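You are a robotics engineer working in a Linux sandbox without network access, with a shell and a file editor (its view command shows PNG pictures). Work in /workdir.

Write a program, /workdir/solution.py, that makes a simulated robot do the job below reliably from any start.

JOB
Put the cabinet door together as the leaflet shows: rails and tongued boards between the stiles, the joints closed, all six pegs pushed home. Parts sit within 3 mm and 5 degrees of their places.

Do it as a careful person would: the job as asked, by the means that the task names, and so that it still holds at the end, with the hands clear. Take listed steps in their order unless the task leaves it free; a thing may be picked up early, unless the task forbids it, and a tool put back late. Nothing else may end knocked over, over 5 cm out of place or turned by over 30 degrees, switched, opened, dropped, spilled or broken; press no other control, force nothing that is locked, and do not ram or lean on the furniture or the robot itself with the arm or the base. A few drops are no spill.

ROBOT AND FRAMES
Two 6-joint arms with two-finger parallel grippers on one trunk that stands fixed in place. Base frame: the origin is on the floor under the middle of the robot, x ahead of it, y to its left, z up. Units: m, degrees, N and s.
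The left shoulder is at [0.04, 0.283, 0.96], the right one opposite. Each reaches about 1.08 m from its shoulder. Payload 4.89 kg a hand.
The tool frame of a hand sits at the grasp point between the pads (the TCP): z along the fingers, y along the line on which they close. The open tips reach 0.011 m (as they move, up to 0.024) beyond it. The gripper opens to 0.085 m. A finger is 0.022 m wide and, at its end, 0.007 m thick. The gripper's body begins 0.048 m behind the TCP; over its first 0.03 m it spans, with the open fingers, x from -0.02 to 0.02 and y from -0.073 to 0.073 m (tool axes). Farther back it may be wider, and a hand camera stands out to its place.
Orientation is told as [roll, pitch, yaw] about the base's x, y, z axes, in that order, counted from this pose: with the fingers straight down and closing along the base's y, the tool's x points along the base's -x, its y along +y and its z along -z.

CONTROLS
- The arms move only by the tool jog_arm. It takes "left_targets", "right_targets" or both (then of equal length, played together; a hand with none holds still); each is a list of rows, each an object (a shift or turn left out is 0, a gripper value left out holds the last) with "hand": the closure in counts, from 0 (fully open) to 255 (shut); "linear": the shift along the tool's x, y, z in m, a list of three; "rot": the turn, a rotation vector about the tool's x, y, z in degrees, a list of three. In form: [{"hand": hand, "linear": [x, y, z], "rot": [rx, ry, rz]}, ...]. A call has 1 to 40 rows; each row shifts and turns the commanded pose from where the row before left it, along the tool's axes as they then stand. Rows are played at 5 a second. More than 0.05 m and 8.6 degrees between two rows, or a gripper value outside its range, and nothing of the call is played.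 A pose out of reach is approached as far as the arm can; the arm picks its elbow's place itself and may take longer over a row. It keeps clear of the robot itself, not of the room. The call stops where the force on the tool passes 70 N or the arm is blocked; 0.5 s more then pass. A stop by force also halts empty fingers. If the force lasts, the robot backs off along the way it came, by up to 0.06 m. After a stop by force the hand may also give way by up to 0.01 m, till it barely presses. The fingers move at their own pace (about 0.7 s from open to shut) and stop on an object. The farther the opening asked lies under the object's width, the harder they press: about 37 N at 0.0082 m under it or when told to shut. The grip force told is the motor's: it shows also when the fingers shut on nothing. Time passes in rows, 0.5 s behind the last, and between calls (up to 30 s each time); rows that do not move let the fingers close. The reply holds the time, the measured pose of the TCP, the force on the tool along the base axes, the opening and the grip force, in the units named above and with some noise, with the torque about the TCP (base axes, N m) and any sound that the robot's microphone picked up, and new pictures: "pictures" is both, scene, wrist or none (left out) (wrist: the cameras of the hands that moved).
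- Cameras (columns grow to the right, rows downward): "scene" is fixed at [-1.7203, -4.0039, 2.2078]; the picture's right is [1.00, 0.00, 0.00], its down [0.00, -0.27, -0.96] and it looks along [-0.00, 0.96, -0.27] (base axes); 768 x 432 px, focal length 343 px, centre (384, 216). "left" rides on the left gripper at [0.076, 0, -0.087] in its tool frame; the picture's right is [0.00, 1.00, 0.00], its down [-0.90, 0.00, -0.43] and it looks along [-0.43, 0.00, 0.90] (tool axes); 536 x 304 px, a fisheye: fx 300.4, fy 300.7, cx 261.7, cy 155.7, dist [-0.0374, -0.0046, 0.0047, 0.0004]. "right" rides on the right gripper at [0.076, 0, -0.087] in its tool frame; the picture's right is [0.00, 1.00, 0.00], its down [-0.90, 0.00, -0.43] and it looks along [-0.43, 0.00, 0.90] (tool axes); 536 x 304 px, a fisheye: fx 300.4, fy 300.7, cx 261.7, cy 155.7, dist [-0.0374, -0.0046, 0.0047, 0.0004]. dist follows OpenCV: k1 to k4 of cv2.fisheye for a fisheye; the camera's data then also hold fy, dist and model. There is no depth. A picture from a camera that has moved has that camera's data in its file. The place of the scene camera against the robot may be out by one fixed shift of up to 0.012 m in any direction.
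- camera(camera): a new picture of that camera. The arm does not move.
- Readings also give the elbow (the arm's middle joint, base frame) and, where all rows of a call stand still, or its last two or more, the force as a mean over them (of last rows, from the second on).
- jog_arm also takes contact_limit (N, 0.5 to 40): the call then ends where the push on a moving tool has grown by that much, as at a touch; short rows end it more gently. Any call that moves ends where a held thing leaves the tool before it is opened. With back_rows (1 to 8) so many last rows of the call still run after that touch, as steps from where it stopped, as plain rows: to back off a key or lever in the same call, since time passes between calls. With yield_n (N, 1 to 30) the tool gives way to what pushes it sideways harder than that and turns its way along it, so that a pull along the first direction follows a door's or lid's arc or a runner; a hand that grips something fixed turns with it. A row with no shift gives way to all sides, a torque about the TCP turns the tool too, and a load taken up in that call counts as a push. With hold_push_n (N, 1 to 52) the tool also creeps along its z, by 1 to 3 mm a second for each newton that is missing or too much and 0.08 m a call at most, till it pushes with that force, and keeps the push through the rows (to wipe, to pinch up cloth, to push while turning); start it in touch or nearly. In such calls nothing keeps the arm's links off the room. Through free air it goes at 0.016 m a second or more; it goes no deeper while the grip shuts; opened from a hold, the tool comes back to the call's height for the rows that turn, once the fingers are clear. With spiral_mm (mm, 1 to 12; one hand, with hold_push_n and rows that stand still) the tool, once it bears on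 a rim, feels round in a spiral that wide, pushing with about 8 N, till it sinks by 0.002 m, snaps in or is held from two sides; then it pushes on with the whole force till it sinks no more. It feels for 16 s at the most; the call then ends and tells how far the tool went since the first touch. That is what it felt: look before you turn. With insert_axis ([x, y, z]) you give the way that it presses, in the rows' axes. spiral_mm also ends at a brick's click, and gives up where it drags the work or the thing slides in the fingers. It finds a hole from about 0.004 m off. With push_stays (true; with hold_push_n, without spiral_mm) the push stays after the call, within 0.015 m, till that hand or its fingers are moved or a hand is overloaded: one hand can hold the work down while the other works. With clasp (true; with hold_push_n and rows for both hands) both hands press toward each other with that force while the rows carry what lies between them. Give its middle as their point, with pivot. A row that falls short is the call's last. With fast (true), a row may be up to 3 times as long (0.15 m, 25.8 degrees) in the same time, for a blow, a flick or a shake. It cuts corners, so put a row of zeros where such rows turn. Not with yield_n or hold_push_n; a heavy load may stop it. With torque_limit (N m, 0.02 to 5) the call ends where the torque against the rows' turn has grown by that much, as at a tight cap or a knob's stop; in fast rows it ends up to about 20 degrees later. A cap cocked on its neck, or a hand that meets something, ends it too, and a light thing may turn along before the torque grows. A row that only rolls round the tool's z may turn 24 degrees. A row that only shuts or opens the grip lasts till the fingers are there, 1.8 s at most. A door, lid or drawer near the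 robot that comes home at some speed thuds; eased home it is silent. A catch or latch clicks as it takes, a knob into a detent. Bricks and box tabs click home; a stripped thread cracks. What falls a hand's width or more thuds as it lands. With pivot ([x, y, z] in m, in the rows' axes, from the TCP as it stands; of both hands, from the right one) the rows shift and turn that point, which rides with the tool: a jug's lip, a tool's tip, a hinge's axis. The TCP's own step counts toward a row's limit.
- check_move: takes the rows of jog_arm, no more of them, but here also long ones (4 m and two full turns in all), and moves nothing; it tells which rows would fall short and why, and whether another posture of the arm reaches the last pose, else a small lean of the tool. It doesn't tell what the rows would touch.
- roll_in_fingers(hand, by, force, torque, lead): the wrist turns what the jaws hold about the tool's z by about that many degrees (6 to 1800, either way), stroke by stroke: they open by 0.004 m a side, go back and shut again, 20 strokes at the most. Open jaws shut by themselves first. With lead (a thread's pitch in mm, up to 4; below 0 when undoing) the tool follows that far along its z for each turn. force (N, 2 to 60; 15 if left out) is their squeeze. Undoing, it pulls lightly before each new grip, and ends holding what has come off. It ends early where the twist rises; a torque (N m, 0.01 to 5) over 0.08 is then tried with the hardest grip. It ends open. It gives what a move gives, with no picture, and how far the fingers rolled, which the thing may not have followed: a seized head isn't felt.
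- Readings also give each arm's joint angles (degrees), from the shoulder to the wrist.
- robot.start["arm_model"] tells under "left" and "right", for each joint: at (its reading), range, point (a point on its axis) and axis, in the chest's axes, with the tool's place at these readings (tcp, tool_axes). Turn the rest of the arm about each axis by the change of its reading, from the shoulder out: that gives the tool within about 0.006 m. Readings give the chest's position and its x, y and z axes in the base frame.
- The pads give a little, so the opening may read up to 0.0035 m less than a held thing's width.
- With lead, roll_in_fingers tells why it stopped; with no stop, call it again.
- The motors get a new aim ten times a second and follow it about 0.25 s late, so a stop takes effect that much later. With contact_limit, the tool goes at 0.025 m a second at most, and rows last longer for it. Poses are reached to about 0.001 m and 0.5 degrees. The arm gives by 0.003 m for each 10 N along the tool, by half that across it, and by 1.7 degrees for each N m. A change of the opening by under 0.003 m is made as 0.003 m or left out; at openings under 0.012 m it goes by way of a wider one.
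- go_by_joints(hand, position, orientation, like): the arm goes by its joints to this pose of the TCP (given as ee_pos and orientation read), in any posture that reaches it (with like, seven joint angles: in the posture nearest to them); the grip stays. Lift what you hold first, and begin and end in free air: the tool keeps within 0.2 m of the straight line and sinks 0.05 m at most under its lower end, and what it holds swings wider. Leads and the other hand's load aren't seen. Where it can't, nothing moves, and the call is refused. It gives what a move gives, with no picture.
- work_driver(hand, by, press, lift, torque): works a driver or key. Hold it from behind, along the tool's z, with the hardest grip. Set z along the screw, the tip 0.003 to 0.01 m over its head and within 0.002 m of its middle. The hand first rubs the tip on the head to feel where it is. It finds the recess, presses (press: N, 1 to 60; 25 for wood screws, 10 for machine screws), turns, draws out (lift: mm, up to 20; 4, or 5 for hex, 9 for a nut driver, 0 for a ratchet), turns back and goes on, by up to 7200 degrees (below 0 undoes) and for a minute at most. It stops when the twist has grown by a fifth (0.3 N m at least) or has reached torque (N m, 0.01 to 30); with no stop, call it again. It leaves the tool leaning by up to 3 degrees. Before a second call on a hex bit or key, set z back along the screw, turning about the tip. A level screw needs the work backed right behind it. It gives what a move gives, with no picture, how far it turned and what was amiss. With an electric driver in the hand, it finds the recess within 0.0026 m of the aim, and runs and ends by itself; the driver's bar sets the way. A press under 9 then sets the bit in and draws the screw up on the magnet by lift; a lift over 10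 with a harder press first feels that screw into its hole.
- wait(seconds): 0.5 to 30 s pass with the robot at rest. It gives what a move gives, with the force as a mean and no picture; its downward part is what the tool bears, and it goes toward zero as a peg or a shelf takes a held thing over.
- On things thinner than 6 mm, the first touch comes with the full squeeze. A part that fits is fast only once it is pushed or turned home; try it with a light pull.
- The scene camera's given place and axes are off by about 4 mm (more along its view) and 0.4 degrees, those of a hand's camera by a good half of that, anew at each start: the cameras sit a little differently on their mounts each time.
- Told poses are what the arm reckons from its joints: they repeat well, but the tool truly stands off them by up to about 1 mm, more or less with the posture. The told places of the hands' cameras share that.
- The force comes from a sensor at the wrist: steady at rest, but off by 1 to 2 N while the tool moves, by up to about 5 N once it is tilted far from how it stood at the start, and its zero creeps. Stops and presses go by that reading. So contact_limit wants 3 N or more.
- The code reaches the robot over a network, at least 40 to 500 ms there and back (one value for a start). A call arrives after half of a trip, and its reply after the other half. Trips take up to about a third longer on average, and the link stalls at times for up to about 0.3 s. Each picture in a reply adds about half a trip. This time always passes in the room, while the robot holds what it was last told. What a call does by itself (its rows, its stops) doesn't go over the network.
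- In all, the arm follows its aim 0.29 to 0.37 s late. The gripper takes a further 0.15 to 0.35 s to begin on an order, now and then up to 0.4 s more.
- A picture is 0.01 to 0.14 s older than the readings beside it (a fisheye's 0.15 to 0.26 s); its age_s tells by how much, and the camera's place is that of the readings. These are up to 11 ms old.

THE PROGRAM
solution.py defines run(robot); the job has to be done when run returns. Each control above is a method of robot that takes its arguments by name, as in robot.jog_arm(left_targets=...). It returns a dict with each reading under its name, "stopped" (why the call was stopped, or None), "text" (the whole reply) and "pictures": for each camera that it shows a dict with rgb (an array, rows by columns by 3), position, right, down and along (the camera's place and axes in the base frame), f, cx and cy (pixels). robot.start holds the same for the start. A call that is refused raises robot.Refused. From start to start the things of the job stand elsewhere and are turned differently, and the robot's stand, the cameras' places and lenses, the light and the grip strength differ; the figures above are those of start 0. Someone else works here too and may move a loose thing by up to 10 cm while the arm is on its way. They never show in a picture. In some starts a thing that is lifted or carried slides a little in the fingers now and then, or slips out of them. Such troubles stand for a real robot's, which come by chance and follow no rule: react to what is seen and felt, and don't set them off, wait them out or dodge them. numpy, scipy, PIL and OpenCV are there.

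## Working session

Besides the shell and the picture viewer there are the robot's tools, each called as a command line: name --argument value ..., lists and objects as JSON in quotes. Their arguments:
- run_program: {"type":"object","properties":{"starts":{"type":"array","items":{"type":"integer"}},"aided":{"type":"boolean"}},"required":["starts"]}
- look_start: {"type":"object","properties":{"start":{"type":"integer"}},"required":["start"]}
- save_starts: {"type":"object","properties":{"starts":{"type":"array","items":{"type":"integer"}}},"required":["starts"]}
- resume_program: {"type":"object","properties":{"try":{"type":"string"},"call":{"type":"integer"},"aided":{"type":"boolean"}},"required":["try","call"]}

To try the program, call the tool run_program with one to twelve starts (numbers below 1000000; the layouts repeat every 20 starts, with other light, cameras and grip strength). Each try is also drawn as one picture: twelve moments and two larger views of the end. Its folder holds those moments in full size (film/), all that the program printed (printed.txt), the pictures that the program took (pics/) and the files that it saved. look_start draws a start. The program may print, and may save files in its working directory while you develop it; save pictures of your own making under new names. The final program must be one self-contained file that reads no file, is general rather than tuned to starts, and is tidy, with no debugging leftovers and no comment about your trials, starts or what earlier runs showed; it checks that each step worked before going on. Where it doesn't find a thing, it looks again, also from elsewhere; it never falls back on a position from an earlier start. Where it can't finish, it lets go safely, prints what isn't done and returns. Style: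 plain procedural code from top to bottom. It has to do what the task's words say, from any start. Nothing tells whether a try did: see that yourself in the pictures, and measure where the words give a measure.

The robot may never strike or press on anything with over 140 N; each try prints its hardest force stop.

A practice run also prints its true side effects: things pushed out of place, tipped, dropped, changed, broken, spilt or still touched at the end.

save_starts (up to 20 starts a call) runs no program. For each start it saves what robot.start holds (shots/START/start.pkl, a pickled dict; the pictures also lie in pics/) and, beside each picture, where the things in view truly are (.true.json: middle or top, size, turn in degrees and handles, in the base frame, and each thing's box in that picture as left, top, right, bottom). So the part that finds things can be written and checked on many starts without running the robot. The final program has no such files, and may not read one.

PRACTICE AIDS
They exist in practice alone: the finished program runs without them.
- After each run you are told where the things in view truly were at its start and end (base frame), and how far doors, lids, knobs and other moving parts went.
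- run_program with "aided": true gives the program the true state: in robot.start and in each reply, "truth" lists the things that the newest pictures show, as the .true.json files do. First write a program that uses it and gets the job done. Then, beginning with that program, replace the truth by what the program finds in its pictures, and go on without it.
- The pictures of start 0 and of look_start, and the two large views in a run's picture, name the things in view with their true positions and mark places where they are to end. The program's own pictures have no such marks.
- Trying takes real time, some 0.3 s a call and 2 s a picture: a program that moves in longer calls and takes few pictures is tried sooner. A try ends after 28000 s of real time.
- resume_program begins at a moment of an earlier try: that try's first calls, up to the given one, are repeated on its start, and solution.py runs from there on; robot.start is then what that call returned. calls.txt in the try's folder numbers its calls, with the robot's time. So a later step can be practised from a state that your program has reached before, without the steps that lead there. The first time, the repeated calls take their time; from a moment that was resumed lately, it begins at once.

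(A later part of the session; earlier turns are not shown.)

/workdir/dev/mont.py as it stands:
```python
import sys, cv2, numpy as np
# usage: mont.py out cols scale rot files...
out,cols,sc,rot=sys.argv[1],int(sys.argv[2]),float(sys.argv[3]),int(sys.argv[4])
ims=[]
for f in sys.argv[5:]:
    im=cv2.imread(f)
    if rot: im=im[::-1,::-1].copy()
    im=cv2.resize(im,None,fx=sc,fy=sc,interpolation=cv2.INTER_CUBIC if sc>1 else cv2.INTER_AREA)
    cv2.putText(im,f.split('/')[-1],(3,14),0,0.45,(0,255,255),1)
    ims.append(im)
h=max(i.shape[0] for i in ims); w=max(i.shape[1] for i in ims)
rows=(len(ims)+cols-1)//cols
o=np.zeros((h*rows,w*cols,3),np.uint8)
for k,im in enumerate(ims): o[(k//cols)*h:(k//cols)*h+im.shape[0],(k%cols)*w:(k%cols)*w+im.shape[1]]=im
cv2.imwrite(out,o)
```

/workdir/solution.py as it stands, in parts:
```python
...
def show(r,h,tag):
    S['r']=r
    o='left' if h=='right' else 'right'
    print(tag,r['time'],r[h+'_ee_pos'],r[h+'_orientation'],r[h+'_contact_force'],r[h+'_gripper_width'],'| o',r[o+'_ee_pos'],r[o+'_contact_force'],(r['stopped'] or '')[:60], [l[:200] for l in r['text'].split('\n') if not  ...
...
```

View /workdir/start0/pics/000_scene.png

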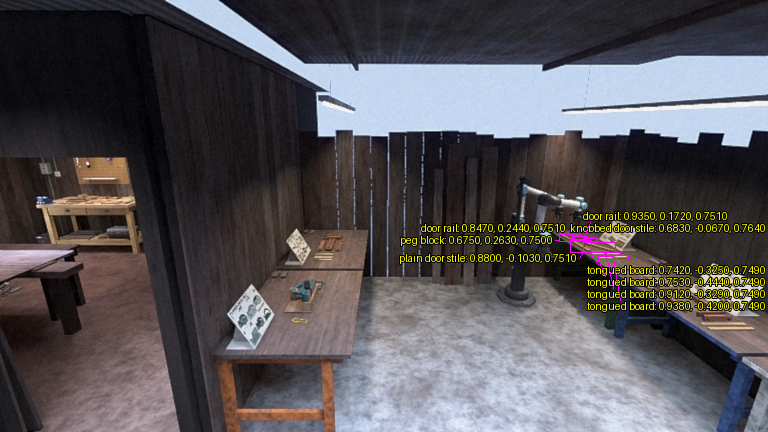

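```bash
cd /workdir && cat dev/survey.py; python3 - <<'E'
import json,glob
import numpy as np
for s in range(20):
    T={}
    for f in glob.glob(f'shots/{s}/pics/*.true.json'):
        d=json.load(open(f))
        for t in (d['things'] if isinstance(d,dict) else d):
            T[(t['name'],tuple(t.get('centre',t.get('top',[0]))))]=t
    out=[]
    for (n,c),t in sorted(T.items()):
        if any(k in n for k in ('stile','rail','board','block','leaflet')) and 'centre' in t:
            out.append(f"{n.replace(' door','').replace('door ','').replace('tongued ','')[:5]}({c[0]:.2f},{c[1]:.2f},{t['yaw']})")
    print(s,' '.join(out))
E
```

```text
import pickle, json, numpy as np
from PIL import Image
for s in range(20):
    d=pickle.load(open(f'shots/{s}/start.pkl','rb'))
    print('== start',s,d['left_ee_pos'],d['left_orientation'],d['right_ee_pos'],d['right_orientation'],d['chest position'],d['chest axes'][0], [k for k in d if 'head' in k])
    for c,p in d['pictures'].items():
        print('  ',c,p['rgb'].shape,np.round(p['position'],3),np.round(p['along'],2),p['f'],p['cx'],p['cy'],p.get('dist'))
    th={}
    for c in ['scene','left','right']:
        for t in json.load(open(f'shots/{s}/pics/000_{c}.true.json'))['things']:
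            th[(t['name'],tuple(t['centre']))]=t
    for k in sorted(th):
        t=th[k]
        if 'peg'==t['name'][-3:] : continue
        print('     ',t['name'],t['centre'],t['size'],t['yaw'],t['tilt'])
    print('     pegs',sum(1 for k in th if k[0]=='door peg'))
for g in range(2):
  im=Image.new('RGB',(768*2,432*5))
  for i in range(10):
    s=g*10+i
    im.paste(Image.open(f'shots/{s}/pics/000_scene.png'),((i%2)*768,(i//2)*432))
  im.save(f'dev/scenes{g}.png')
0 rail(0.83,0.31,-92.0) rail(0.85,0.24,-92.0) rail(0.94,0.17,-89.0) knobb(0.68,-0.07,-87.0) peg b(0.68,0.26,-87.0) plain(0.88,-0.10,120.0) board(0.74,-0.33,-89.0) board(0.75,-0.44,-91.0) board(0.91,-0.33,-94.0) board(0.94,-0.42,-88.0)
1 rail(0.88,0.21,-103.0) rail(0.93,0.31,-91.0) rail(0.93,0.39,-83.0) knobb(0.69,-0.03,-83.0) peg b(0.70,0.34,-93.0) plain(0.88,-0.04,119.0) board(0.71,-0.27,-91.0) board(0.75,-0.40,-69.0) board(0.90,-0.26,-96.0) board(0.96,-0.39,-61.0)
2 rail(0.84,0.32,55.0) rail(0.87,0.13,-91.0) rail(0.94,0.20,-91.0) knobb(0.70,-0.13,-92.0) peg b(0.70,0.20,-84.0) plain(0.87,-0.09,-108.0) board(0.73,-0.44,-101.0) board(0.74,-0.36,-91.0) board(0.92,-0.32,-93.0) board(0.98,-0.47,-126.0)
3 rail(0.86,0.17,-90.0) rail(0.88,0.37,-60.0) rail(0.89,0.24,-83.0) knobb(0.66,-0.07,-87.0) peg b(0.70,0.26,-105.0) plain(0.88,-0.02,42.0) board(0.75,-0.34,-87.0) board(0.76,-0.46,-101.0) board(0.91,-0.27,-97.0) board(0.96,-0.46,-85.0)
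4 rail(0.89,0.14,118.0) rail(0.90,0.35,-74.0) rail(0.91,0.25,-93.0) knobb(0.73,-0.06,-84.0) peg b(0.69,0.29,-85.0) plain(0.92,-0.12,-128.0) board(0.72,-0.34,-88.0) board(0.73,-0.42,-82.0) board(0.89,-0.31,-91.0) board(0.95,-0.43,-100.0)
5 rail(0.83,0.24,-93.0) rail(0.85,0.16,-94.0) rail(0.97,0.38,-83.0) knobb(0.78,-0.10,99.0) peg b(0.67,0.27,-85.0) plain(0.92,-0.06,-94.0) board(0.72,-0.33,-81.0) board(0.73,-0.46,-77.0) board(0.97,-0.45,-91.0) board(1.02,-0.31,-107.0)
6 rail(0.90,0.29,-87.0) rail(0.91,0.18,-87.0) rail(0.97,0.42,-56.0) knobb(0.68,-0.05,-90.0) peg b(0.69,0.28,-78.0) plain(0.91,-0.04,116.0) board(0.73,-0.28,-82.0) board(0.75,-0.40,-63.0) board(0.90,-0.27,-75.0) board(0.94,-0.40,-86.0)
7 rail(0.88,0.21,-91.0) rail(0.90,0.31,-87.0) rail(0.95,0.12,-86.0) knobb(0.67,-0.10,-93.0) peg b(0.70,0.21,-86.0) plain(0.89,-0.07,-38.0) board(0.71,-0.35,-79.0) board(0.74,-0.48,-72.0) board(0.95,-0.50,-66.0) board(1.01,-0.25,-101.0)
8 rail(0.92,0.28,-96.0) rail(0.92,0.21,-91.0) rail(0.93,0.39,-72.0) knobb(0.81,-0.00,-95.0) peg b(0.75,0.31,-76.0) plain(1.01,-0.02,-78.0) board(0.76,-0.25,-92.0) board(0.86,-0.44,-96.0) board(0.94,-0.36,-87.0) board(0.98,-0.27,-80.0)
9 rail(0.84,0.26,-87.0) rail(0.87,0.17,-89.0) rail(0.90,0.34,-84.0) knobb(0.70,-0.08,-101.0) peg b(0.69,0.26,-83.0) plain(0.89,-0.05,122.0) board(0.73,-0.31,-84.0) board(0.83,-0.49,-89.0) board(0.89,-0.41,-94.0) board(0.89,-0.31,-111.0)
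10 rail(0.87,0.16,-90.0) rail(0.91,0.34,-102.0) rail(0.93,0.24,-89.0) knobb(0.67,-0.08,-88.0) peg b(0.71,0.28,-97.0) plain(0.87,-0.04,-122.0) board(0.75,-0.32,-97.0) board(0.76,-0.44,-91.0) board(0.92,-0.45,-95.0) board(0.98,-0.29,-57.0)
11 rail(0.88,0.17,-90.0) rail(0.88,0.24,-93.0) rail(0.93,0.36,-76.0) knobb(0.67,-0.09,-93.0) peg b(0.72,0.32,-92.0) plain(0.89,-0.04,-52.0) board(0.73,-0.33,-99.0) board(0.76,-0.45,-94.0) board(0.90,-0.26,-89.0) board(0.98,-0.43,-80.0)
12 rail(0.89,0.38,-78.0) rail(0.89,0.14,-102.0) rail(0.94,0.25,-101.0) knobb(0.67,-0.08,-85.0) peg b(0.71,0.30,-81.0) plain(0.86,-0.08,123.0) board(0.72,-0.34,-94.0) board(0.77,-0.47,-91.0) board(0.93,-0.32,-115.0) board(1.01,-0.45,-93.0)
13 rail(0.84,0.17,-85.0) rail(0.86,0.26,-87.0) rail(0.95,0.36,-103.0) knobb(0.70,-0.07,-83.0) peg b(0.68,0.27,-81.0) plain(0.92,-0.10,-74.0) board(0.71,-0.42,-76.0) board(0.72,-0.30,-105.0) board(0.88,-0.33,-91.0) board(0.96,-0.43,-116.0)
14 rail(0.86,0.17,-89.0) rail(0.86,0.38,-102.0) rail(0.88,0.25,-101.0) knobb(0.72,-0.10,-100.0) peg b(0.70,0.29,-82.0) plain(0.94,-0.05,-103.0) board(0.75,-0.44,-94.0) board(0.75,-0.33,-88.0) board(0.91,-0.32,-87.0) board(0.98,-0.43,-68.0)
15 rail(0.91,0.11,-101.0) rail(0.94,0.21,-89.0) rail(0.96,0.31,-103.0) knobb(0.71,-0.11,-90.0) peg b(0.75,0.20,-83.0) plain(0.94,-0.14,-88.0) board(0.77,-0.46,-88.0) board(0.78,-0.37,-95.0) board(0.94,-0.36,-96.0) board(1.02,-0.47,104.0)
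16 rail(0.89,0.23,-78.0) rail(0.90,0.31,-89.0) rail(0.92,0.14,-94.0) knobb(0.73,-0.07,88.0) peg b(0.70,0.24,-103.0) plain(0.90,-0.11,59.0) board(0.73,-0.45,-80.0) board(0.76,-0.33,-82.0) board(0.96,-0.45,-95.0) board(0.98,-0.33,-84.0)
17 rail(0.89,0.17,-91.0) rail(0.90,0.38,107.0) rail(0.95,0.25,-92.0) knobb(0.72,-0.05,-85.0) peg b(0.73,0.26,-92.0) plain(0.94,-0.03,-124.0) board(0.76,-0.30,-95.0) board(0.79,-0.42,-114.0) board(0.95,-0.34,-91.0) board(0.97,-0.44,-90.0)
18 rail(0.48,0.83,-47.0) rail(0.50,0.71,-52.0) rail(0.56,0.66,-44.0) knobb(0.65,0.36,114.0) peg b(0.39,0.59,-60.0) plain(0.73,0.52,-32.0) board(0.84,0.21,-43.0) board(0.88,0.14,-34.0) board(1.09,0.35,-23.0)
19 rail(0.86,0.30,-95.0) rail(0.90,0.21,-102.0) rail(0.91,0.41,-62.0) knobb(0.75,-0.04,-98.0) peg b(0.72,0.34,-90.0) plain(0.93,-0.05,-80.0) board(0.71,-0.28,-89.0) board(0.74,-0.38,-99.0) board(0.94,-0.36,-94.0) board(0.96,-0.28,-85.0)
```

```bash
cd /workdir && ls runs/008_start0/pics runs/003_start0/pics | head -80; python3 dev/mont.py dev/m.png 3 1 1 $(ls runs/008_start0/pics/*.png | grep -v scene | head -12)
```

```text
runs/003_start0/pics:
000_left.json
000_left.png
000_right.json
000_right.png
000_scene.json
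000_scene.png
002_right.json
002_right.png
004_right.json
004_right.png
007_right.json
007_right.png
009_right.json
009_right.png
011_right.json
011_right.png
014_right.json
014_right.png
016_right.json
016_right.png
019_right.json
019_right.png
022_right.json
022_right.png
024_right.json
024_right.png
027_right.json
027_right.png
030_right.json
030_right.png
032_right.json
032_right.png
035_right.json
035_right.png
039_left.json
039_left.png
041_left.json
041_left.png
044_left.json
044_left.png
046_left.json
046_left.png
049_left.json
049_left.png

runs/008_start0/pics:
000_left.json
000_left.png
000_right.json
000_right.png
000_scene.json
000_scene.png
002_left.json
002_left.png
004_left.json
004_left.png
007_left.json
007_left.png
009_left.json
009_left.png
013_right.json
013_right.png
015_right.json
015_right.png
017_right.json
017_right.png
020_right.json
020_right.png
```

View /workdir/dev/m.png

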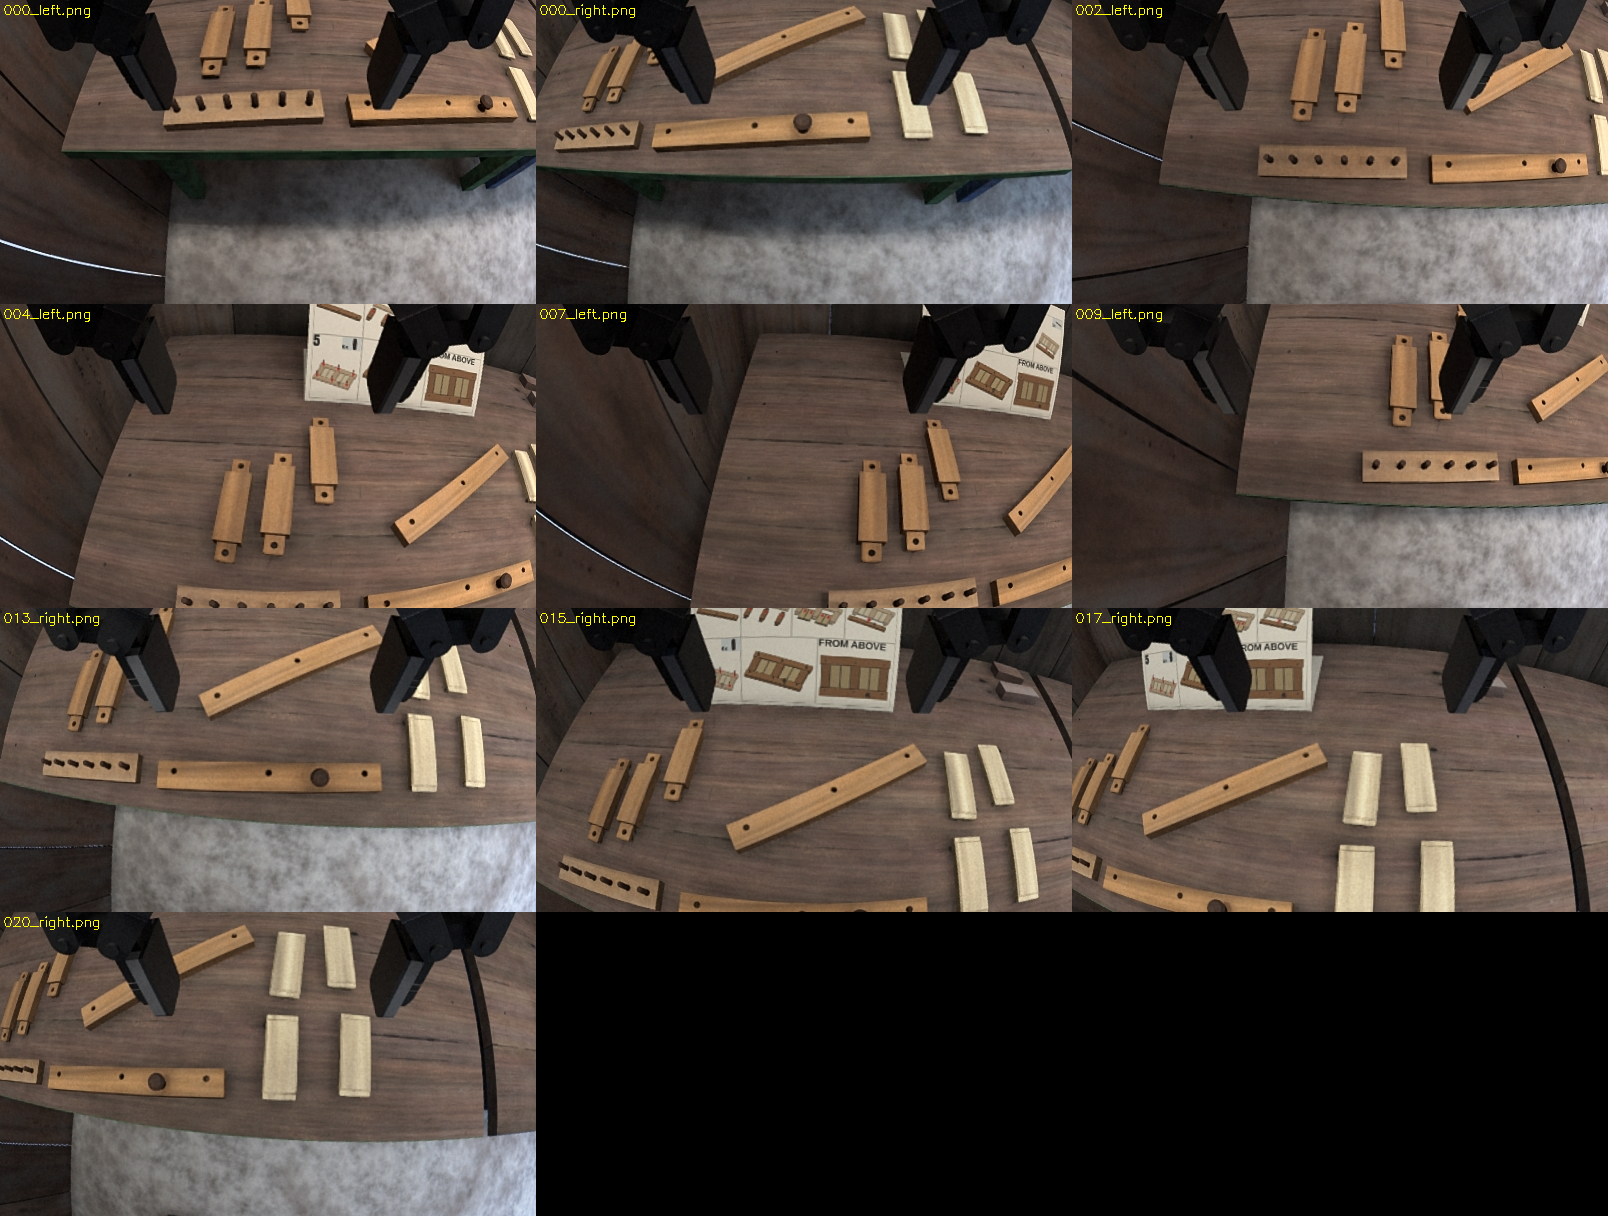

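```bash
cd /workdir && ls runs/003_start0/*.pkl; python3 - <<'E'
import pickle,cv2,numpy as np,glob
ims=[]
for f in sorted(glob.glob('runs/003_start0/*.pkl')):
    d=pickle.load(open(f,'rb'))
    p=list(d['pictures'].values())[0]
    im=p['rgb'][::-1,::-1,::-1].copy()
    cv2.putText(im,f.split('/')[-1],(3,14),0,0.45,(0,255,255),1)
    ims.append(im)
while len(ims)%3: ims.append(ims[0]*0)
cv2.imwrite('dev/m.png',np.vstack([np.hstack(ims[i:i+3]) for i in range(0,len(ims),3)]))
E
```

```text
runs/003_start0/a0.pkl
runs/003_start0/a1.pkl
runs/003_start0/a2.pkl
runs/003_start0/a3.pkl
runs/003_start0/b0.pkl
runs/003_start0/b1.pkl
runs/003_start0/b2.pkl
runs/003_start0/b3.pkl
runs/003_start0/b4.pkl
runs/003_start0/b5.pkl
runs/003_start0/b6.pkl
runs/003_start0/b7.pkl
runs/003_start0/b8.pkl
runs/003_start0/b9.pkl
runs/003_start0/c0.pkl
runs/003_start0/c1.pkl
runs/003_start0/c2.pkl
runs/003_start0/c3.pkl
runs/003_start0/c4.pkl
```

View /workdir/dev/m.png

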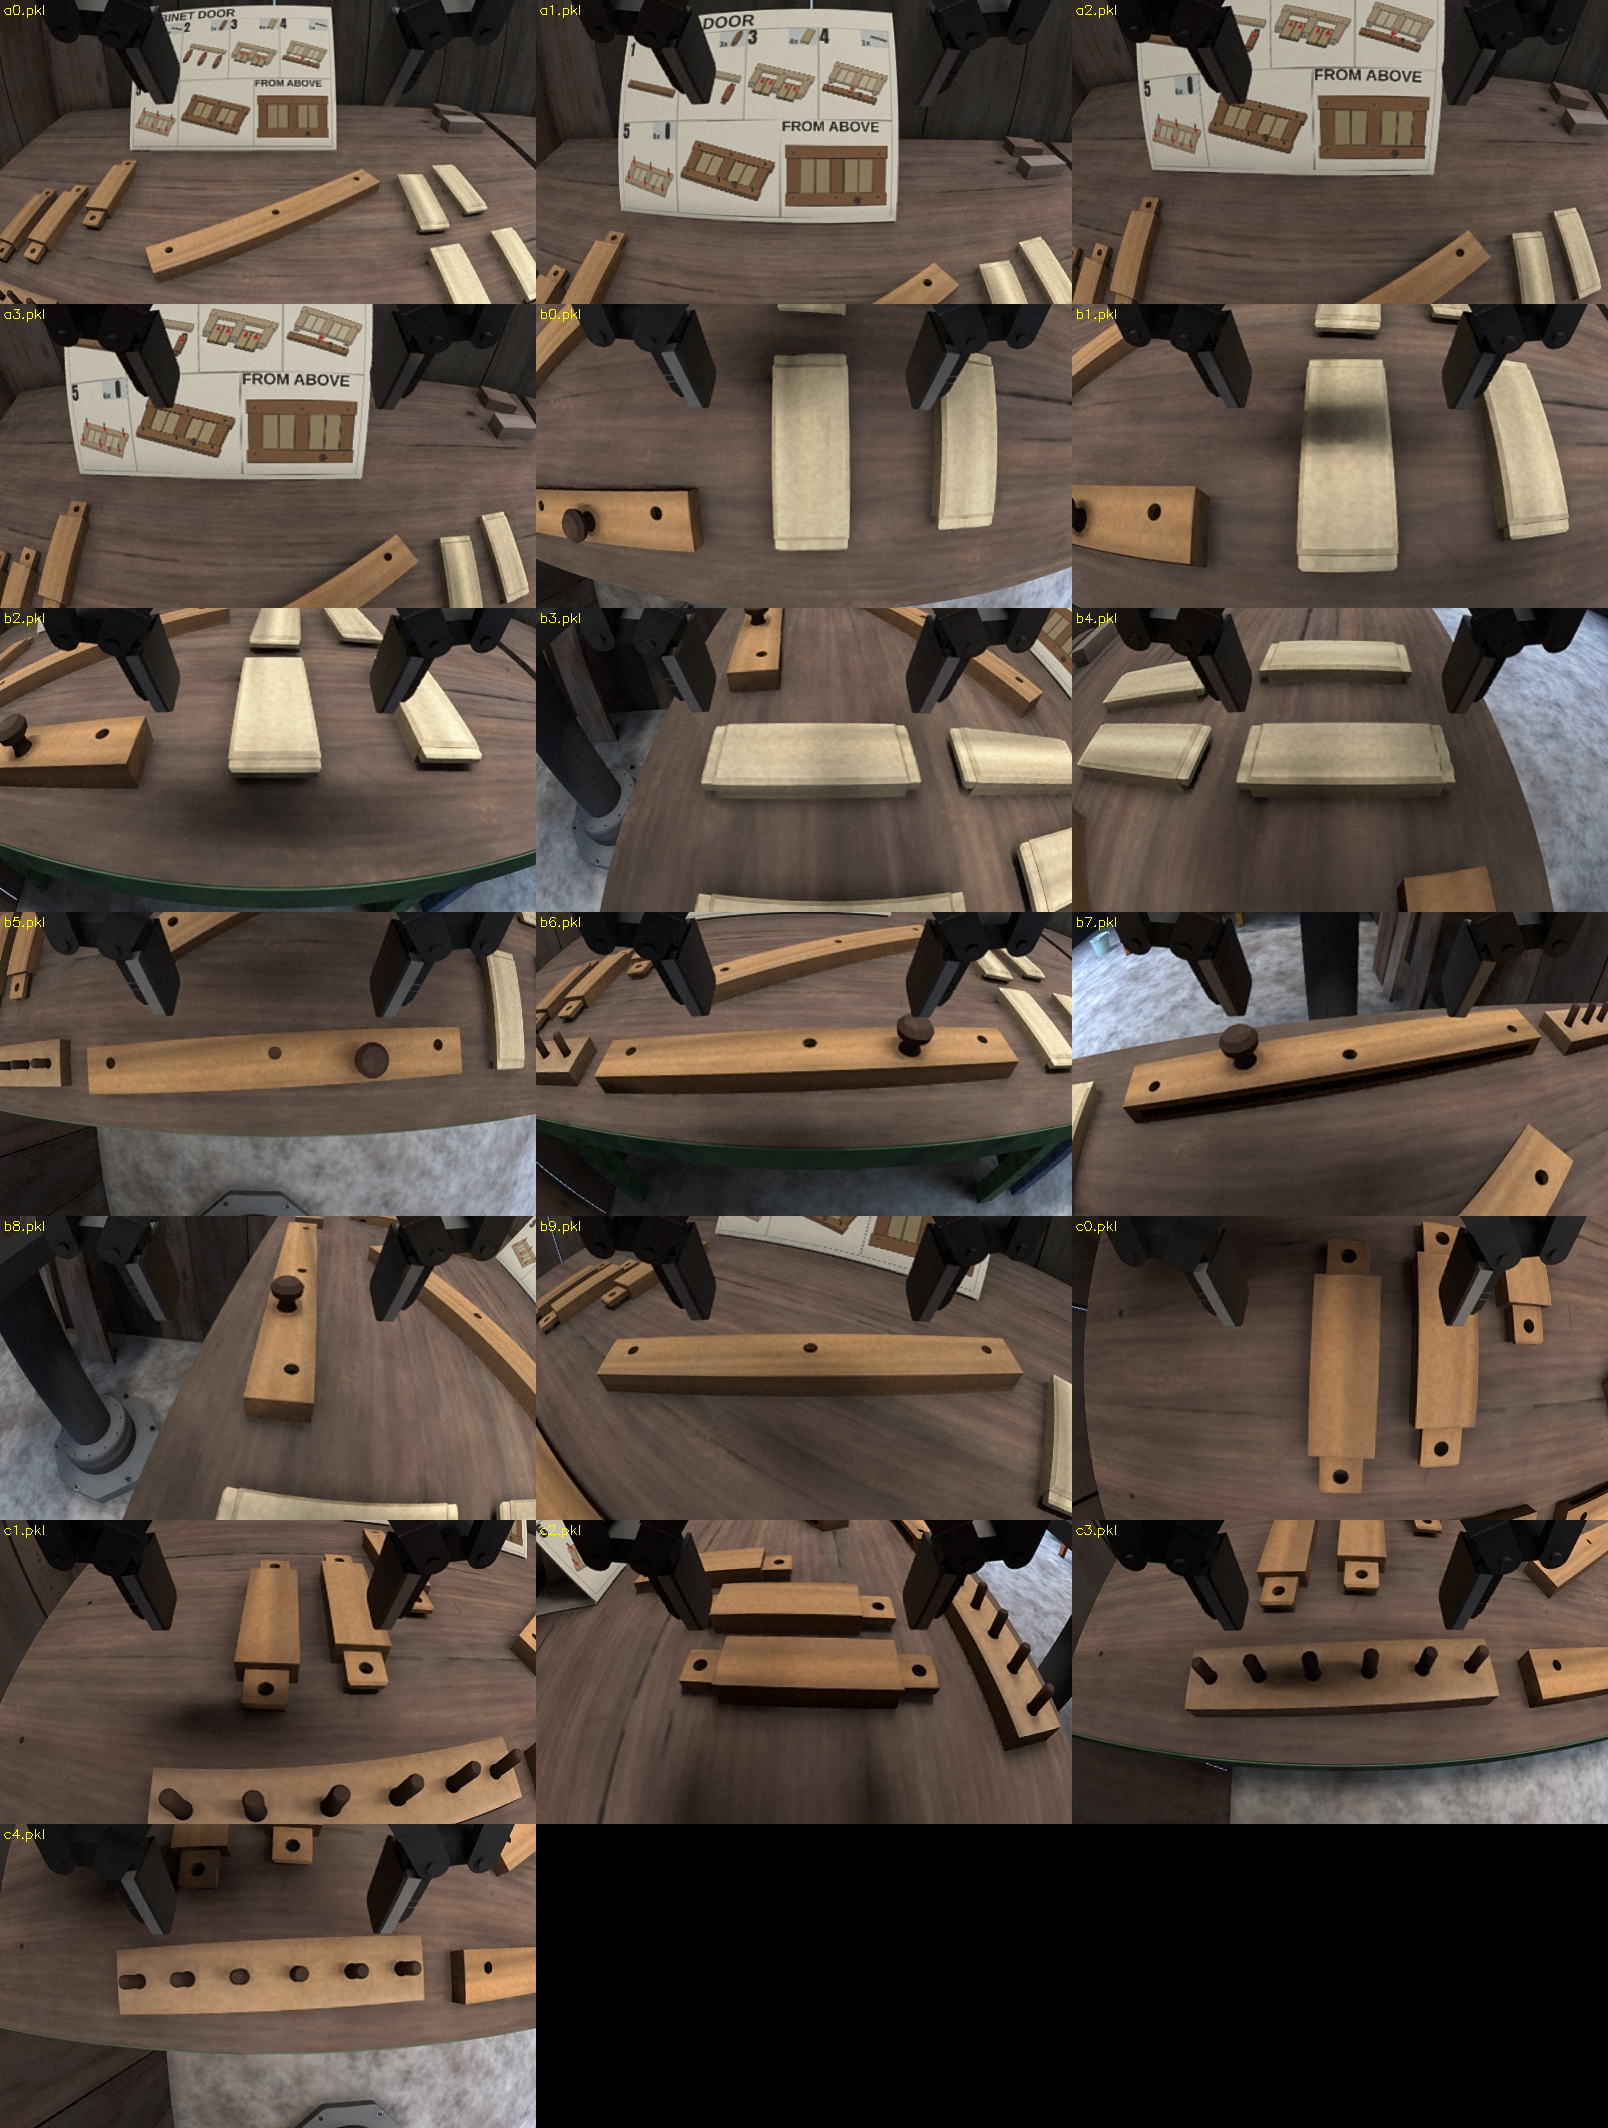

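```bash
cd /workdir && cat > src/00_head.py <<'E'
"""Assembles the cabinet door: stile, three rails, four boards, knobbed stile, six pegs.

The hand cameras find the parts by fitting their known outlines to the pictures. The door
is built flat at the bench's near edge: one hand backs it up while the other presses.

A part's pose is (x, y, yaw) on the bench. Its own x runs along its length, and the groove
of a stile faces its own +y. A pose of a tool is a 4 x 4 frame. Units: m, radians and N.
"""
import functools
import itertools
from dataclasses import dataclass
from types import SimpleNamespace

import cv2
import numpy as np
from scipy.ndimage import gaussian_filter1d, map_coordinates
from scipy.spatial.transform import Rotation

UP = np.array([0.0, 0.0, 1.0])
DEGREE = np.pi / 180
HANDS = ("left", "right")
SIDE = {"left": 1, "right": -1}
OTHER = {"left": "right", "right": "left"}

# Length, width and height of the parts, and their details.
SIZE = {
    "plain stile": (0.352, 0.044, 0.022),
    "knobbed stile": (0.352, 0.044, 0.022),
    "peg block": (0.228, 0.048, 0.020),
    "rail": (0.180, 0.044, 0.022),
    "board": (0.136, 0.051, 0.0155),
}
COUNT = {"plain stile": 1, "knobbed stile": 1, "peg block": 1, "rail": 3, "board": 4}
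JOINTS = (-0.148, 0.0, 0.148)
HOLE_Y, HOLE_RADIUS = 0.006, 0.0053
KNOB = (0.074, -0.003, 0.045)
SHOULDER, TENON_HOLE, TENON_WIDTH, TENON_TOP = 0.060, 0.076, 0.030, 0.0155
SLOTS = (-0.095, -0.057, -0.019, 0.019, 0.057, 0.095)
PEG_LENGTH, PEG_WIDTH, PEG_TOP_IN_BLOCK = 0.036, 0.010, 0.046

# What the program knows at the moment; filled in by run().
S = SimpleNamespace()


class Trouble(Exception):
    """A step did not work out."""


@dataclass(eq=False)
class Part:
    """A loose part, or the plain stile with all that has been joined to it."""
    kind: str
    pose: np.ndarray
    boxes: list
    points: np.ndarray
    normals: np.ndarray
    lost: bool = False


# ---------------------------------------------------------------- geometry

def wrap(angle, period=2 * np.pi):
    return (angle + period / 2) % period - period / 2


def heading(angle):
    return np.stack([np.cos(angle), np.sin(angle), 0 * angle], -1)


def bearing(vector):
    return np.arctan2(vector[..., 1], vector[..., 0])


def turn(angle):
    c, s = np.cos(angle), np.sin(angle)
    return np.array([[c, -s, 0], [s, c, 0], [0, 0, 1.0]])


def to_world(pose, points):
    """Points of a part, with heights above the bench, in the base frame."""
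    return np.asarray(points, float) @ turn(pose[2]).T + [pose[0], pose[1], S.bench]


def to_local(pose, points):
    return (np.asarray(points, float) - [pose[0], pose[1], S.bench]) @ turn(pose[2])


def compose(pose, offset):
    x, y, _ = to_world(pose, [offset[0], offset[1], 0])
    return np.array([x, y, pose[2] + offset[2]])


def relative(pose, other):
    x, y, _ = to_local(pose, [other[0], other[1], 0])
    return np.array([x, y, wrap(other[2] - pose[2])])


def centre_of(part):
    return to_world(part.pose, [0, 0, 0])


def box_corners(box):
    return np.array(list(itertools.product(*zip(*box))))


def box_points(box, spacing):
    ticks = [np.linspace(low, high, int(np.ceil((high - low) / spacing)) + 1) for low, high in zip(*box)]
    return np.stack(np.meshgrid(*ticks), -1).reshape(-1, 3)


def corners_of(part):
    return to_world(part.pose, np.concatenate([box_corners(box) for box in part.boxes]))


def covered(parts, points):
    """Which points lie, seen from above, on one of these parts."""
    inside = np.zeros(np.shape(points)[:-1], bool)
    for part in parts:
        local = to_local(part.pose, points)[..., :2]
        for low, high in part.boxes:
            inside |= ((local > low[:2]) & (local < high[:2])).all(-1)
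    return inside


# ---------------------------------------------------------------- parts

def post(x, y, radius, height):
    return (x - radius, y - radius, 0), (x + radius, y + radius, height)


def boxes_of(kind):
    """The solid of a part as boxes (low corner, high corner) in its own frame."""
    length, width, height = SIZE[kind]
    if kind == "rail":
        return [((-SHOULDER, -width / 2, 0), (SHOULDER, width / 2, height)),
                ((-length / 2, -TENON_WIDTH / 2, 0), (length / 2, TENON_WIDTH / 2, TENON_TOP))]
    boxes = [((-length / 2, -width / 2, 0), (length / 2, width / 2, height))]
    if kind == "knobbed stile":
        boxes.append(post(KNOB[0], KNOB[1], 0.014, 0.048))
    if kind == "peg block":
        boxes += [post(x, 0, 0.006, PEG_TOP_IN_BLOCK) for x in SLOTS]
    return boxes


def holes_of(kind):
    if kind.endswith("stile"):
        return np.array([(x, HOLE_Y, SIZE[kind][2]) for x in JOINTS])
    if kind == "rail":
        return np.array([(x, 0, TENON_TOP) for x in (-TENON_HOLE, TENON_HOLE)])
    return np.zeros((0, 3))


def outline_of(kind):
    """Points on the top edges of a part, and at each the direction from light to dark."""
    length, width, height = SIZE[kind]
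    x, y, t = length / 2, width / 2, TENON_WIDTH / 2
    if kind == "rail":
        lines = [((SHOULDER, y), (-SHOULDER, y), height), ((x, -t), (x, t), TENON_TOP),
                 ((x, t), (SHOULDER, t), TENON_TOP), ((SHOULDER, -t), (x, -t), TENON_TOP),
                 ((SHOULDER, t), (SHOULDER, y), height), ((SHOULDER, -y), (SHOULDER, -t), height)]
    else:
        lines = [((x, y), (-x, y), height), ((x, -y), (x, y), height)]
    points, normals = [], []
    for (a, b, z), sign in itertools.product(lines, (1, -1)):
        a, b = sign * np.array(a), sign * np.array(b)
        span = np.linalg.norm(b - a)
        along = (b - a) / span
        for s in np.linspace(0.0025, span - 0.0025, max(2, int(span / (0.004 if span > 0.06 else 0.002)))):
            points.append([*(a + along * s), z])
            normals.append([along[1], -along[0], 0])
    for hole, angle in itertools.product(holes_of(kind), np.arange(16) * np.pi / 8):
        points.append(hole + HOLE_RADIUS * heading(angle))
        normals.append(-heading(angle))
    return np.array(points), np.array(normals)


def new_part(kind, pose):
    return Part(kind, np.array(pose, float), boxes_of(kind), *outline_of(kind))


def parts_of(kind):
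    return [part for part in S.parts if part.kind == kind]


def known_parts(without=None):
    return [part for part in S.parts if not part.lost and part is not without]


def touches(parts, points, normals):
    """Which points of an outline lie on or right beside one of these parts."""
    return covered(parts, points) | covered(parts, points + 0.0045 * normals)


E
cat > src/10_arm.py <<'E'
# ---------------------------------------------------------------- arms

FINGERS_DOWN = np.diag([-1.0, 1.0, -1.0])
ARM_BASE = {hand: np.array([0.06, 0.42 * SIDE[hand], 0.96]) for hand in HANDS}
CAMERA = np.array([0.076, 0, -0.087])
OPEN, SHUT = 0.0853, 0.0
OPENINGS = (0, 0.0089, 0.0111, 0.0181, 0.032, 0.045, 0.0522, 0.0583, 0.0684, 0.0724, 0.0853)
CLOSURES = (255, 230, 220, 200, 160, 120, 100, 80, 50, 40, 0)
FINGER_HALF = 0.011
LANDING_ERROR = np.diag([0.0003] * 3 + [0.15 * DEGREE] * 3) ** 2


def finger_reach(width):
    """How far the finger tips stand beyond the TCP at an opening."""
    return np.interp(width, [0.018, 0.032, 0.044, 0.052, 0.068, 0.085], [0.024, 0.0233, 0.0219, 0.0206, 0.0168, 0.011])


def finger_boxes(width):
    """The fingers and their links as boxes in the tool frame."""
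    tip, half, boxes = finger_reach(width), width / 2, []
    for low, high in (((-FINGER_HALF, half, tip - 0.015), (FINGER_HALF, half + 0.008, tip)),
                      ((-FINGER_HALF, half, tip - 0.038), (FINGER_HALF, half + 0.015, tip - 0.015)),
                      ((-0.018, half - 0.006, tip - 0.06), (0.018, half + 0.031, tip - 0.038)),
                      ((-0.02, max(half - 0.025, 0), -0.078), (0.02, half + 0.032, tip - 0.052))):
        boxes += [(low, high), ((low[0], -high[1], low[2]), (high[0], -low[1], high[2]))]
    return boxes


@functools.lru_cache
def hand_points(width):
    """Points all over the fingers, the gripper's body and the camera."""
    body = [((-0.045, -0.065, -0.24), (0.045, 0.065, -0.078)), ((0.04, -0.025, -0.125), (0.098, 0.025, -0.074))]
    return np.concatenate([box_points(box, 0.012) for box in finger_boxes(width)] + [box_points(box, 0.024) for box in body])


def make_frame(position, axes):
    frame = np.eye(4)
    frame[:3, :3], frame[:3, 3] = axes, position
    return frame


def part_frame(pose):
    return make_frame([pose[0], pose[1], S.bench], turn(pose[2]))


def tool_frame(position, yaw, ahead=0.0, aside=0.0):
    """A pose of the tool whose fingers lean away from its camera (ahead) and to its left (aside)."""
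    return make_frame(position, turn(yaw) @ Rotation.from_rotvec([aside, -ahead, 0]).as_matrix() @ FINGERS_DOWN)


def leaning_frame(yaw, lean, toward):
    """A pose of the tool at the origin whose fingers lean toward a bearing."""
    return tool_frame(np.zeros(3), yaw, lean * np.cos(toward - yaw), lean * np.sin(toward - yaw))


def shifted(frames, shift):
    frames = np.array(frames)
    frames[..., :3, 3] += shift
    return frames


def transform(frames, points):
    return points @ np.swapaxes(frames[..., :3, :3], -1, -2) + frames[..., None, :3, 3]


def posture(hand, frames):
    """The arm's bearing, its stretch, the height of its first wrist joint and the roll of its last."""
    wrist = frames[..., :3, 3] - 0.242 * frames[..., :3, 2] - ARM_BASE[hand]
    swing = bearing(wrist) + SIDE[hand] * np.arcsin(0.134 / np.maximum(np.linalg.norm(wrist[..., :2], axis=-1), 0.134))
    link = np.cross(frames[..., :3, 2], heading(swing + np.pi / 2))
    link /= np.linalg.norm(link, axis=-1, keepdims=True)
    wrist = wrist - 0.1 * link
    stretch = np.hypot(np.sum(wrist * heading(swing), -1), wrist[..., 2])
    roll = np.arctan2(np.sum(link * frames[..., :3, 1], -1), -np.sum(link * frames[..., :3, 0], -1))
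    return swing, stretch, wrist[..., 2] + ARM_BASE[hand][2], roll


def slack(hand, frames):
    """How far the arm stays from its limits at these poses; below 0 is out of reach."""
    _, stretch, height, roll = posture(hand, frames)
    return np.min([0.808 - stretch, stretch - 0.22, height - S.bench - 0.115, 0.2 * (165 * DEGREE - np.abs(roll))], axis=0)


def tool_numbers(hand, frame):
    """Position, yaw and leans as tool_frame takes them, with the yaw counted as the wrist turns."""
    x, y, z = frame[:3, 2]
    level = np.hypot(x, y) + 1e-12
    lean = np.array([x, y, 0]) / level * np.arctan2(level, -z)
    yaw = bearing(-Rotation.from_rotvec(np.cross(lean, -UP)).apply(frame[:3, 0]))
    swing, _, _, roll = posture(hand, frame)
    return np.array([*frame[:3, 3], swing - roll + wrap(yaw - swing + roll), *(lean @ turn(yaw))[:2]])


def line(hand, start, end, step=0.04):
    """Poses in even steps from after start up to end."""
    a, b = tool_numbers(hand, start), tool_numbers(hand, end)
    count = max(np.linalg.norm((b - a)[:3]) / step, np.linalg.norm((b - a)[3:]) / (7 * DEGREE), 1)
    return [tool_frame(numbers[:3], *numbers[3:]) for numbers in np.linspace(a, b, int(np.ceil(count)) + 1)[1:]]


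def tool_pose(hand):
    axes = Rotation.from_euler("xyz", S.reading[hand + "_orientation"], degrees=True).as_matrix() @ FINGERS_DOWN
    return make_frame(S.reading[hand + "_ee_pos"], axes)


def tool_force(hand):
    return np.array(S.reading[hand + "_contact_force"])


def opening(hand):
    return S.reading[hand + "_gripper_width"]


def miss(hand):
    """How far the tool stands from its aim: a shift and a turn."""
    aim, pose = S.aim[hand], tool_pose(hand)
    return np.concatenate([pose[:3, 3] - aim[:3, 3], Rotation.from_matrix(pose[:3, :3] @ aim[:3, :3].T).as_rotvec()])


def reset_aim(hand):
    S.aim[hand] = tool_pose(hand)
    S.doubt[hand] = 20 * LANDING_ERROR, S.aim[hand][:3, 3]


def refine_aim(hand):
    """Rows count from the commanded pose. Averaging the landings in free air tells where that really is."""
    (doubt, place), aim = S.doubt[hand], S.aim[hand]
    lever = np.eye(6)
    lever[:3, 3:] = np.cross(aim[:3, 3] - place, np.eye(3))
    doubt = lever @ doubt @ lever.T + 0.02 * LANDING_ERROR
    gain = doubt @ np.linalg.inv(doubt + LANDING_ERROR)
    change = gain @ miss(hand)
    S.aim[hand] = make_frame(aim[:3, 3] + change[:3], Rotation.from_rotvec(change[3:]).as_matrix() @ aim[:3, :3])
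    S.doubt[hand] = doubt - gain @ doubt, aim[:3, 3]


def move(hand, frames, width=None, **options):
    """Plays the poses as rows, and tells whether the tool got to the last one without a stop."""
    closure = {} if width is None else {"hand": int(round(np.interp(width, OPENINGS, CLOSURES)))}
    for first in range(0, len(frames), 40):
        rows, aim = [], S.aim[hand]
        for frame in frames[first:first + 40]:
            step, aim = np.linalg.inv(aim) @ frame, frame
            rot = Rotation.from_matrix(step[:3, :3]).as_rotvec(degrees=True)
            rows.append({"linear": step[:3, 3].round(7).tolist(), "rot": rot.round(5).tolist(), **closure})
        S.reading = S.robot.jog_arm(**{hand + "_targets": rows}, **options)
        S.aim[hand] = aim
        give, off = np.linalg.norm(tool_force(hand)), miss(hand)
        short = np.linalg.norm(off[:3]) > 0.004 + 0.0004 * give or np.linalg.norm(off[3:]) > (2.5 + 0.15 * give) * DEGREE
        if S.reading["stopped"] or short:
            reset_aim(hand)
            return False
    return True


def go(hand, target, step=0.04, width=None, **options):
    """A straight move."""
    return move(hand, line(hand, S.aim[hand], target, step), width, **options)


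def set_fingers(hand, width):
    move(hand, [S.aim[hand]], width)


E
python3 - <<'E'
import re
s=open('/workdir/src/20_vision.py').read()
a=s.index('def finger_reach'); b=s.index('def make_view')
s=s[:a]+s[b:]
open('/workdir/src/20_vision.py','w').write(s)
E
cat > src/20_vision.py <<'E'
# ---------------------------------------------------------------- pictures

def make_view(picture, hand, frame, width):
    """A hand camera's picture with all that the fitting needs."""
    rgb = picture["rgb"].astype(np.float32)
    u, _, v = np.linalg.svd([picture["right"], picture["down"], picture["along"]])
    view = SimpleNamespace(hand=hand, rgb=rgb, light=cv2.GaussianBlur(0.6 * rgb[..., 0] + 0.4 * rgb[..., 1], (0, 0), 0.6),
                           told_position=np.array(picture["position"]), told_axes=u @ v, dist=picture["dist"],
                           focal=np.array([picture["f"], picture["fy"]]), centre=np.array([picture["cx"], picture["cy"]]))
    correct_view(view)
    hidden = np.zeros(rgb.shape[:2], np.uint8)
    for box in finger_boxes(width):
        pixels = project(view, transform(frame, box_corners(box)))
        cv2.fillConvexPoly(hidden, cv2.convexHull(np.round(pixels).astype(np.int32)), 1)
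    view.clear = 1 - cv2.dilate(hidden, np.ones((13, 13), np.uint8))
    view.clear[:2] = view.clear[-2:] = view.clear[:, :2] = view.clear[:, -2:] = 0
    return view


def correct_view(view):
    """Applies the measured error of the camera's mount: a shift and a turn in its own axes."""
    mount = S.mount[view.hand]
    view.position = view.told_position + mount[:3] @ view.told_axes
    view.axes = Rotation.from_rotvec(mount[3:]).as_matrix().T @ view.told_axes


def project(view, points):
    local = (points - view.position) @ view.axes.T
    radius = np.hypot(local[..., 0], local[..., 1]) + 1e-12
    angle = np.minimum(np.arctan2(radius, local[..., 2]), 1.5)
    k, square = view.dist, angle ** 2
    bent = angle * (1 + square * (k[0] + square * (k[1] + square * (k[2] + square * k[3]))))
    return local[..., :2] * (bent / radius)[..., None] * view.focal + view.centre


def sample(image, pixels, order=1):
    return map_coordinates(image, [pixels[..., 1], pixels[..., 0]], order=order, mode="nearest")


def in_sight(view, points, parts=()):
    """Which points are in the picture and hidden neither by the fingers nor by these parts."""
    seen = sample(view.clear, project(view, points), 0) > 0
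    for part in parts:
        start = to_local(part.pose, points)
        ray = to_local(part.pose, view.position) - start
        ray[np.abs(ray) < 1e-9] = 1e-9
        for low, high in part.boxes:
            a, b = (np.array(low) - start) / ray, (np.array(high) - start) / ray
            enter, leave = np.minimum(a, b).max(-1), np.maximum(a, b).min(-1)
            seen &= (leave < np.maximum(enter, 0.004)) | (enter > 1)
    return seen


def visible_outline(view, part, others):
    """The points and normals of a part's outline at which a view should show an edge."""
    points, normals = to_world(part.pose, part.points), part.normals @ turn(part.pose[2]).T
    keep = in_sight(view, points) & (view.position[2] - S.bench > 0.35 * np.linalg.norm(points - view.position, axis=1))
    points, normals = points[keep], normals[keep]
    near = [p for p in others if p is not part and np.linalg.norm(p.pose[:2] - part.pose[:2]) < 0.4]
    keep = ~touches(near, points, normals)
    for out in (-0.003, 0, 0.003):
        keep &= in_sight(view, points + out * normals + 0.0003 * UP, near + [part])
    return points[keep], normals[keep]


def find_edges(view, points, normals, reach):
    """Looks for edges within reach of these outline points.

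    Gives how far each edge is off (pixels), how that changes as the point moves,
    and whether an edge was found at all.
    """
    pixels = project(view, points)
    slopes = np.stack([(project(view, points + 1e-5 * axis) - pixels) / 1e-5 for axis in np.eye(3)], -1)
    along = np.einsum("nij,nj->ni", slopes, np.cross(UP, normals))
    across = along[:, ::-1] * [1, -1] / np.linalg.norm(along, axis=1, keepdims=True)
    scale = np.einsum("ni,nij,nj->n", across, slopes, normals)
    across *= np.sign(scale)[:, None]
    limit = np.clip(np.abs(scale) * reach, 1.5, 14)
    steps = np.arange(-34, 35) * 0.5
    profiles = sample(view.light, pixels[:, None] + steps[:, None] * across[:, None])
    falls = -gaussian_filter1d(profiles, 1.2, axis=1, order=1) * 2
    peaks = (falls >= np.roll(falls, 1, 1)) & (falls > np.roll(falls, -1, 1)) & (np.abs(steps) <= limit[:, None])
    best = np.argmax(falls * peaks * (1 - 0.5 * (steps / limit[:, None]) ** 2), axis=1).clip(1, len(steps) - 2)
    rows = np.arange(len(points))
    before, peak, after = (falls[rows, best + i] for i in (-1, 0, 1))
    offsets = steps[best] + 0.25 * (before - after) / np.minimum(before - 2 * peak + after, -1e-6)
    found = peaks[rows, best] & (peak > 0.045 * profiles[rows, best] + 1)
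    return offsets, np.einsum("ni,nij->nj", across, slopes), found


def fit(views, parts, others=(), calibrate=False, reaches=(0.007, 0.004, 0.002, 0.002)):
    """Moves the parts' poses onto the edges in the pictures.

    With calibrate, the camera mounts and the bench's height are fitted as well.
    """
    size = 3 * len(parts) + 13
    for reach in reaches:
        blocks = []
        for view, (i, part) in itertools.product(views, enumerate(parts)):
            points, normals = visible_outline(view, part, [*parts, *others])
            offsets, slopes, found = find_edges(view, points, normals, reach)
            points, offsets, slopes = points[found], offsets[found], slopes[found]
            rows = np.zeros((len(points), size))
            rows[:, 3 * i:3 * i + 2] = slopes[:, :2]
            rows[:, 3 * i + 2] = np.cross(points - centre_of(part), slopes)[:, 2]
            if calibrate:
                k = size - 13 + 6 * HANDS.index(view.hand)
                rows[:, k:k + 3] = -slopes @ view.axes.T
                rows[:, k + 3:k + 6] = -np.cross(points - view.position, slopes) @ view.axes.T
                rows[:, -1] = slopes[:, 2]
            blocks.append((rows, offsets))
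        rows, offsets = (np.concatenate(block) for block in zip(*blocks))
        stiffness = np.concatenate([np.tile([1e5, 1e5, 1e3], len(parts)), np.full(12, 1e6), [1e4]])
        pull = np.zeros(size)
        if calibrate:
            pull[-13:-1] = -np.concatenate([S.mount[hand] for hand in HANDS])
        step = np.zeros(size)
        for spread in np.geomspace(reach * 700, 0.4, 5):
            weighted = rows.T / (1 + ((offsets - rows @ step) / spread) ** 2)
            step = np.linalg.solve(weighted @ rows + np.diag(stiffness), weighted @ offsets + stiffness * pull)
        for i, part in enumerate(parts):
            part.pose = part.pose + step[3 * i:3 * i + 3]
        if calibrate:
            S.bench += step[-1]
            for hand, change in zip(HANDS, step[-13:-1].reshape(2, 6)):
                S.mount[hand] = S.mount[hand] + change
            for view in views:
                correct_view(view)


def match(views, part, others):
    """How well the pictures bear out a part's pose, along and across it (0 to 1), and how much of it they show."""
    hits, totals, most = np.zeros(2), np.zeros(2), 0
    for view in views:
        points, normals = visible_outline(view, part, others)
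        offsets, slopes, found = find_edges(view, points, normals, 0.002)
        near = np.abs(offsets) < np.maximum(1.0, 0.001 * np.abs(np.sum(slopes * normals, 1)))
        way = np.abs(normals @ turn(part.pose[2]))[:, :2] > 0.7
        hits, totals, most = hits + way[found & near].sum(0), totals + way.sum(0), max(most, len(points))
    if totals.min() < 8:
        return 0.0, 0.0
    return (hits / totals).min(), most / len(part.points)


def shade(views, part, spots):
    """How bright spots on a part are against its top, or NaN where no view shows them."""
    points = to_world(part.pose, np.reshape(spots, (-1, 3)))
    top = to_world(part.pose, part.points - 0.004 * part.normals)
    shades = np.full(len(points), np.nan)
    for view in sorted(views, key=lambda v: -np.linalg.norm(v.position[:2] - part.pose[:2])):
        shown = top[in_sight(view, top)]
        if len(shown) > 20:
            light = sample(view.light, project(view, points)) / np.median(sample(view.light, project(view, shown)))
            shades = np.where(in_sight(view, points), light, shades)
    return shades


def plane_grid(centre, half, step, height):
    ticks = np.arange(-half, half, step)
    return np.stack(np.broadcast_arrays(centre[0] + ticks[None], centre[1] + ticks[:, None], S.bench + height), -1)


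def rectified(view, image, grid):
    """A picture laid onto a level grid, and how much each cell counts."""
    u, v = np.moveaxis(project(view, grid).astype(np.float32), -1, 0)
    clear = cv2.remap(view.clear, u, v, cv2.INTER_NEAREST)
    distance = np.linalg.norm(grid - view.position, axis=-1)
    weight = cv2.erode(clear, np.ones((5, 5), np.uint8)) * ((view.position[2] - grid[..., 2]) / distance ** 2) ** 4
    return cv2.remap(image, u, v, cv2.INTER_LINEAR, borderMode=cv2.BORDER_REPLICATE), weight.astype(np.float32)


def mosaic(views, grid):
    """The logarithm of the colours on a level grid, or NaN where no view shows it."""
    colours, total = np.zeros(grid.shape), np.zeros(grid.shape[:2])
    for view in views:
        image, weight = rectified(view, np.log(view.rgb + 10), grid)
        colours, total = colours + image * weight[..., None] ** 2, total + weight ** 2
    return colours / np.where(total > 0, total, np.nan)[..., None]


def likely_poses(views, part, centre, radius, count):
    """The poses around a place at which the outline of a part best matches the pictures."""
    step, size = 0.0025, np.linalg.norm(part.points[:, :2], axis=1).max()
    grid = plane_grid(centre, radius + size, step, SIZE[part.kind][2] - 0.002)
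    slopes, total = np.zeros((2, *grid.shape[:2]), np.float32), np.zeros(grid.shape[:2], np.float32)
    for view in views:
        image, weight = rectified(view, np.log(view.light + 10), grid)
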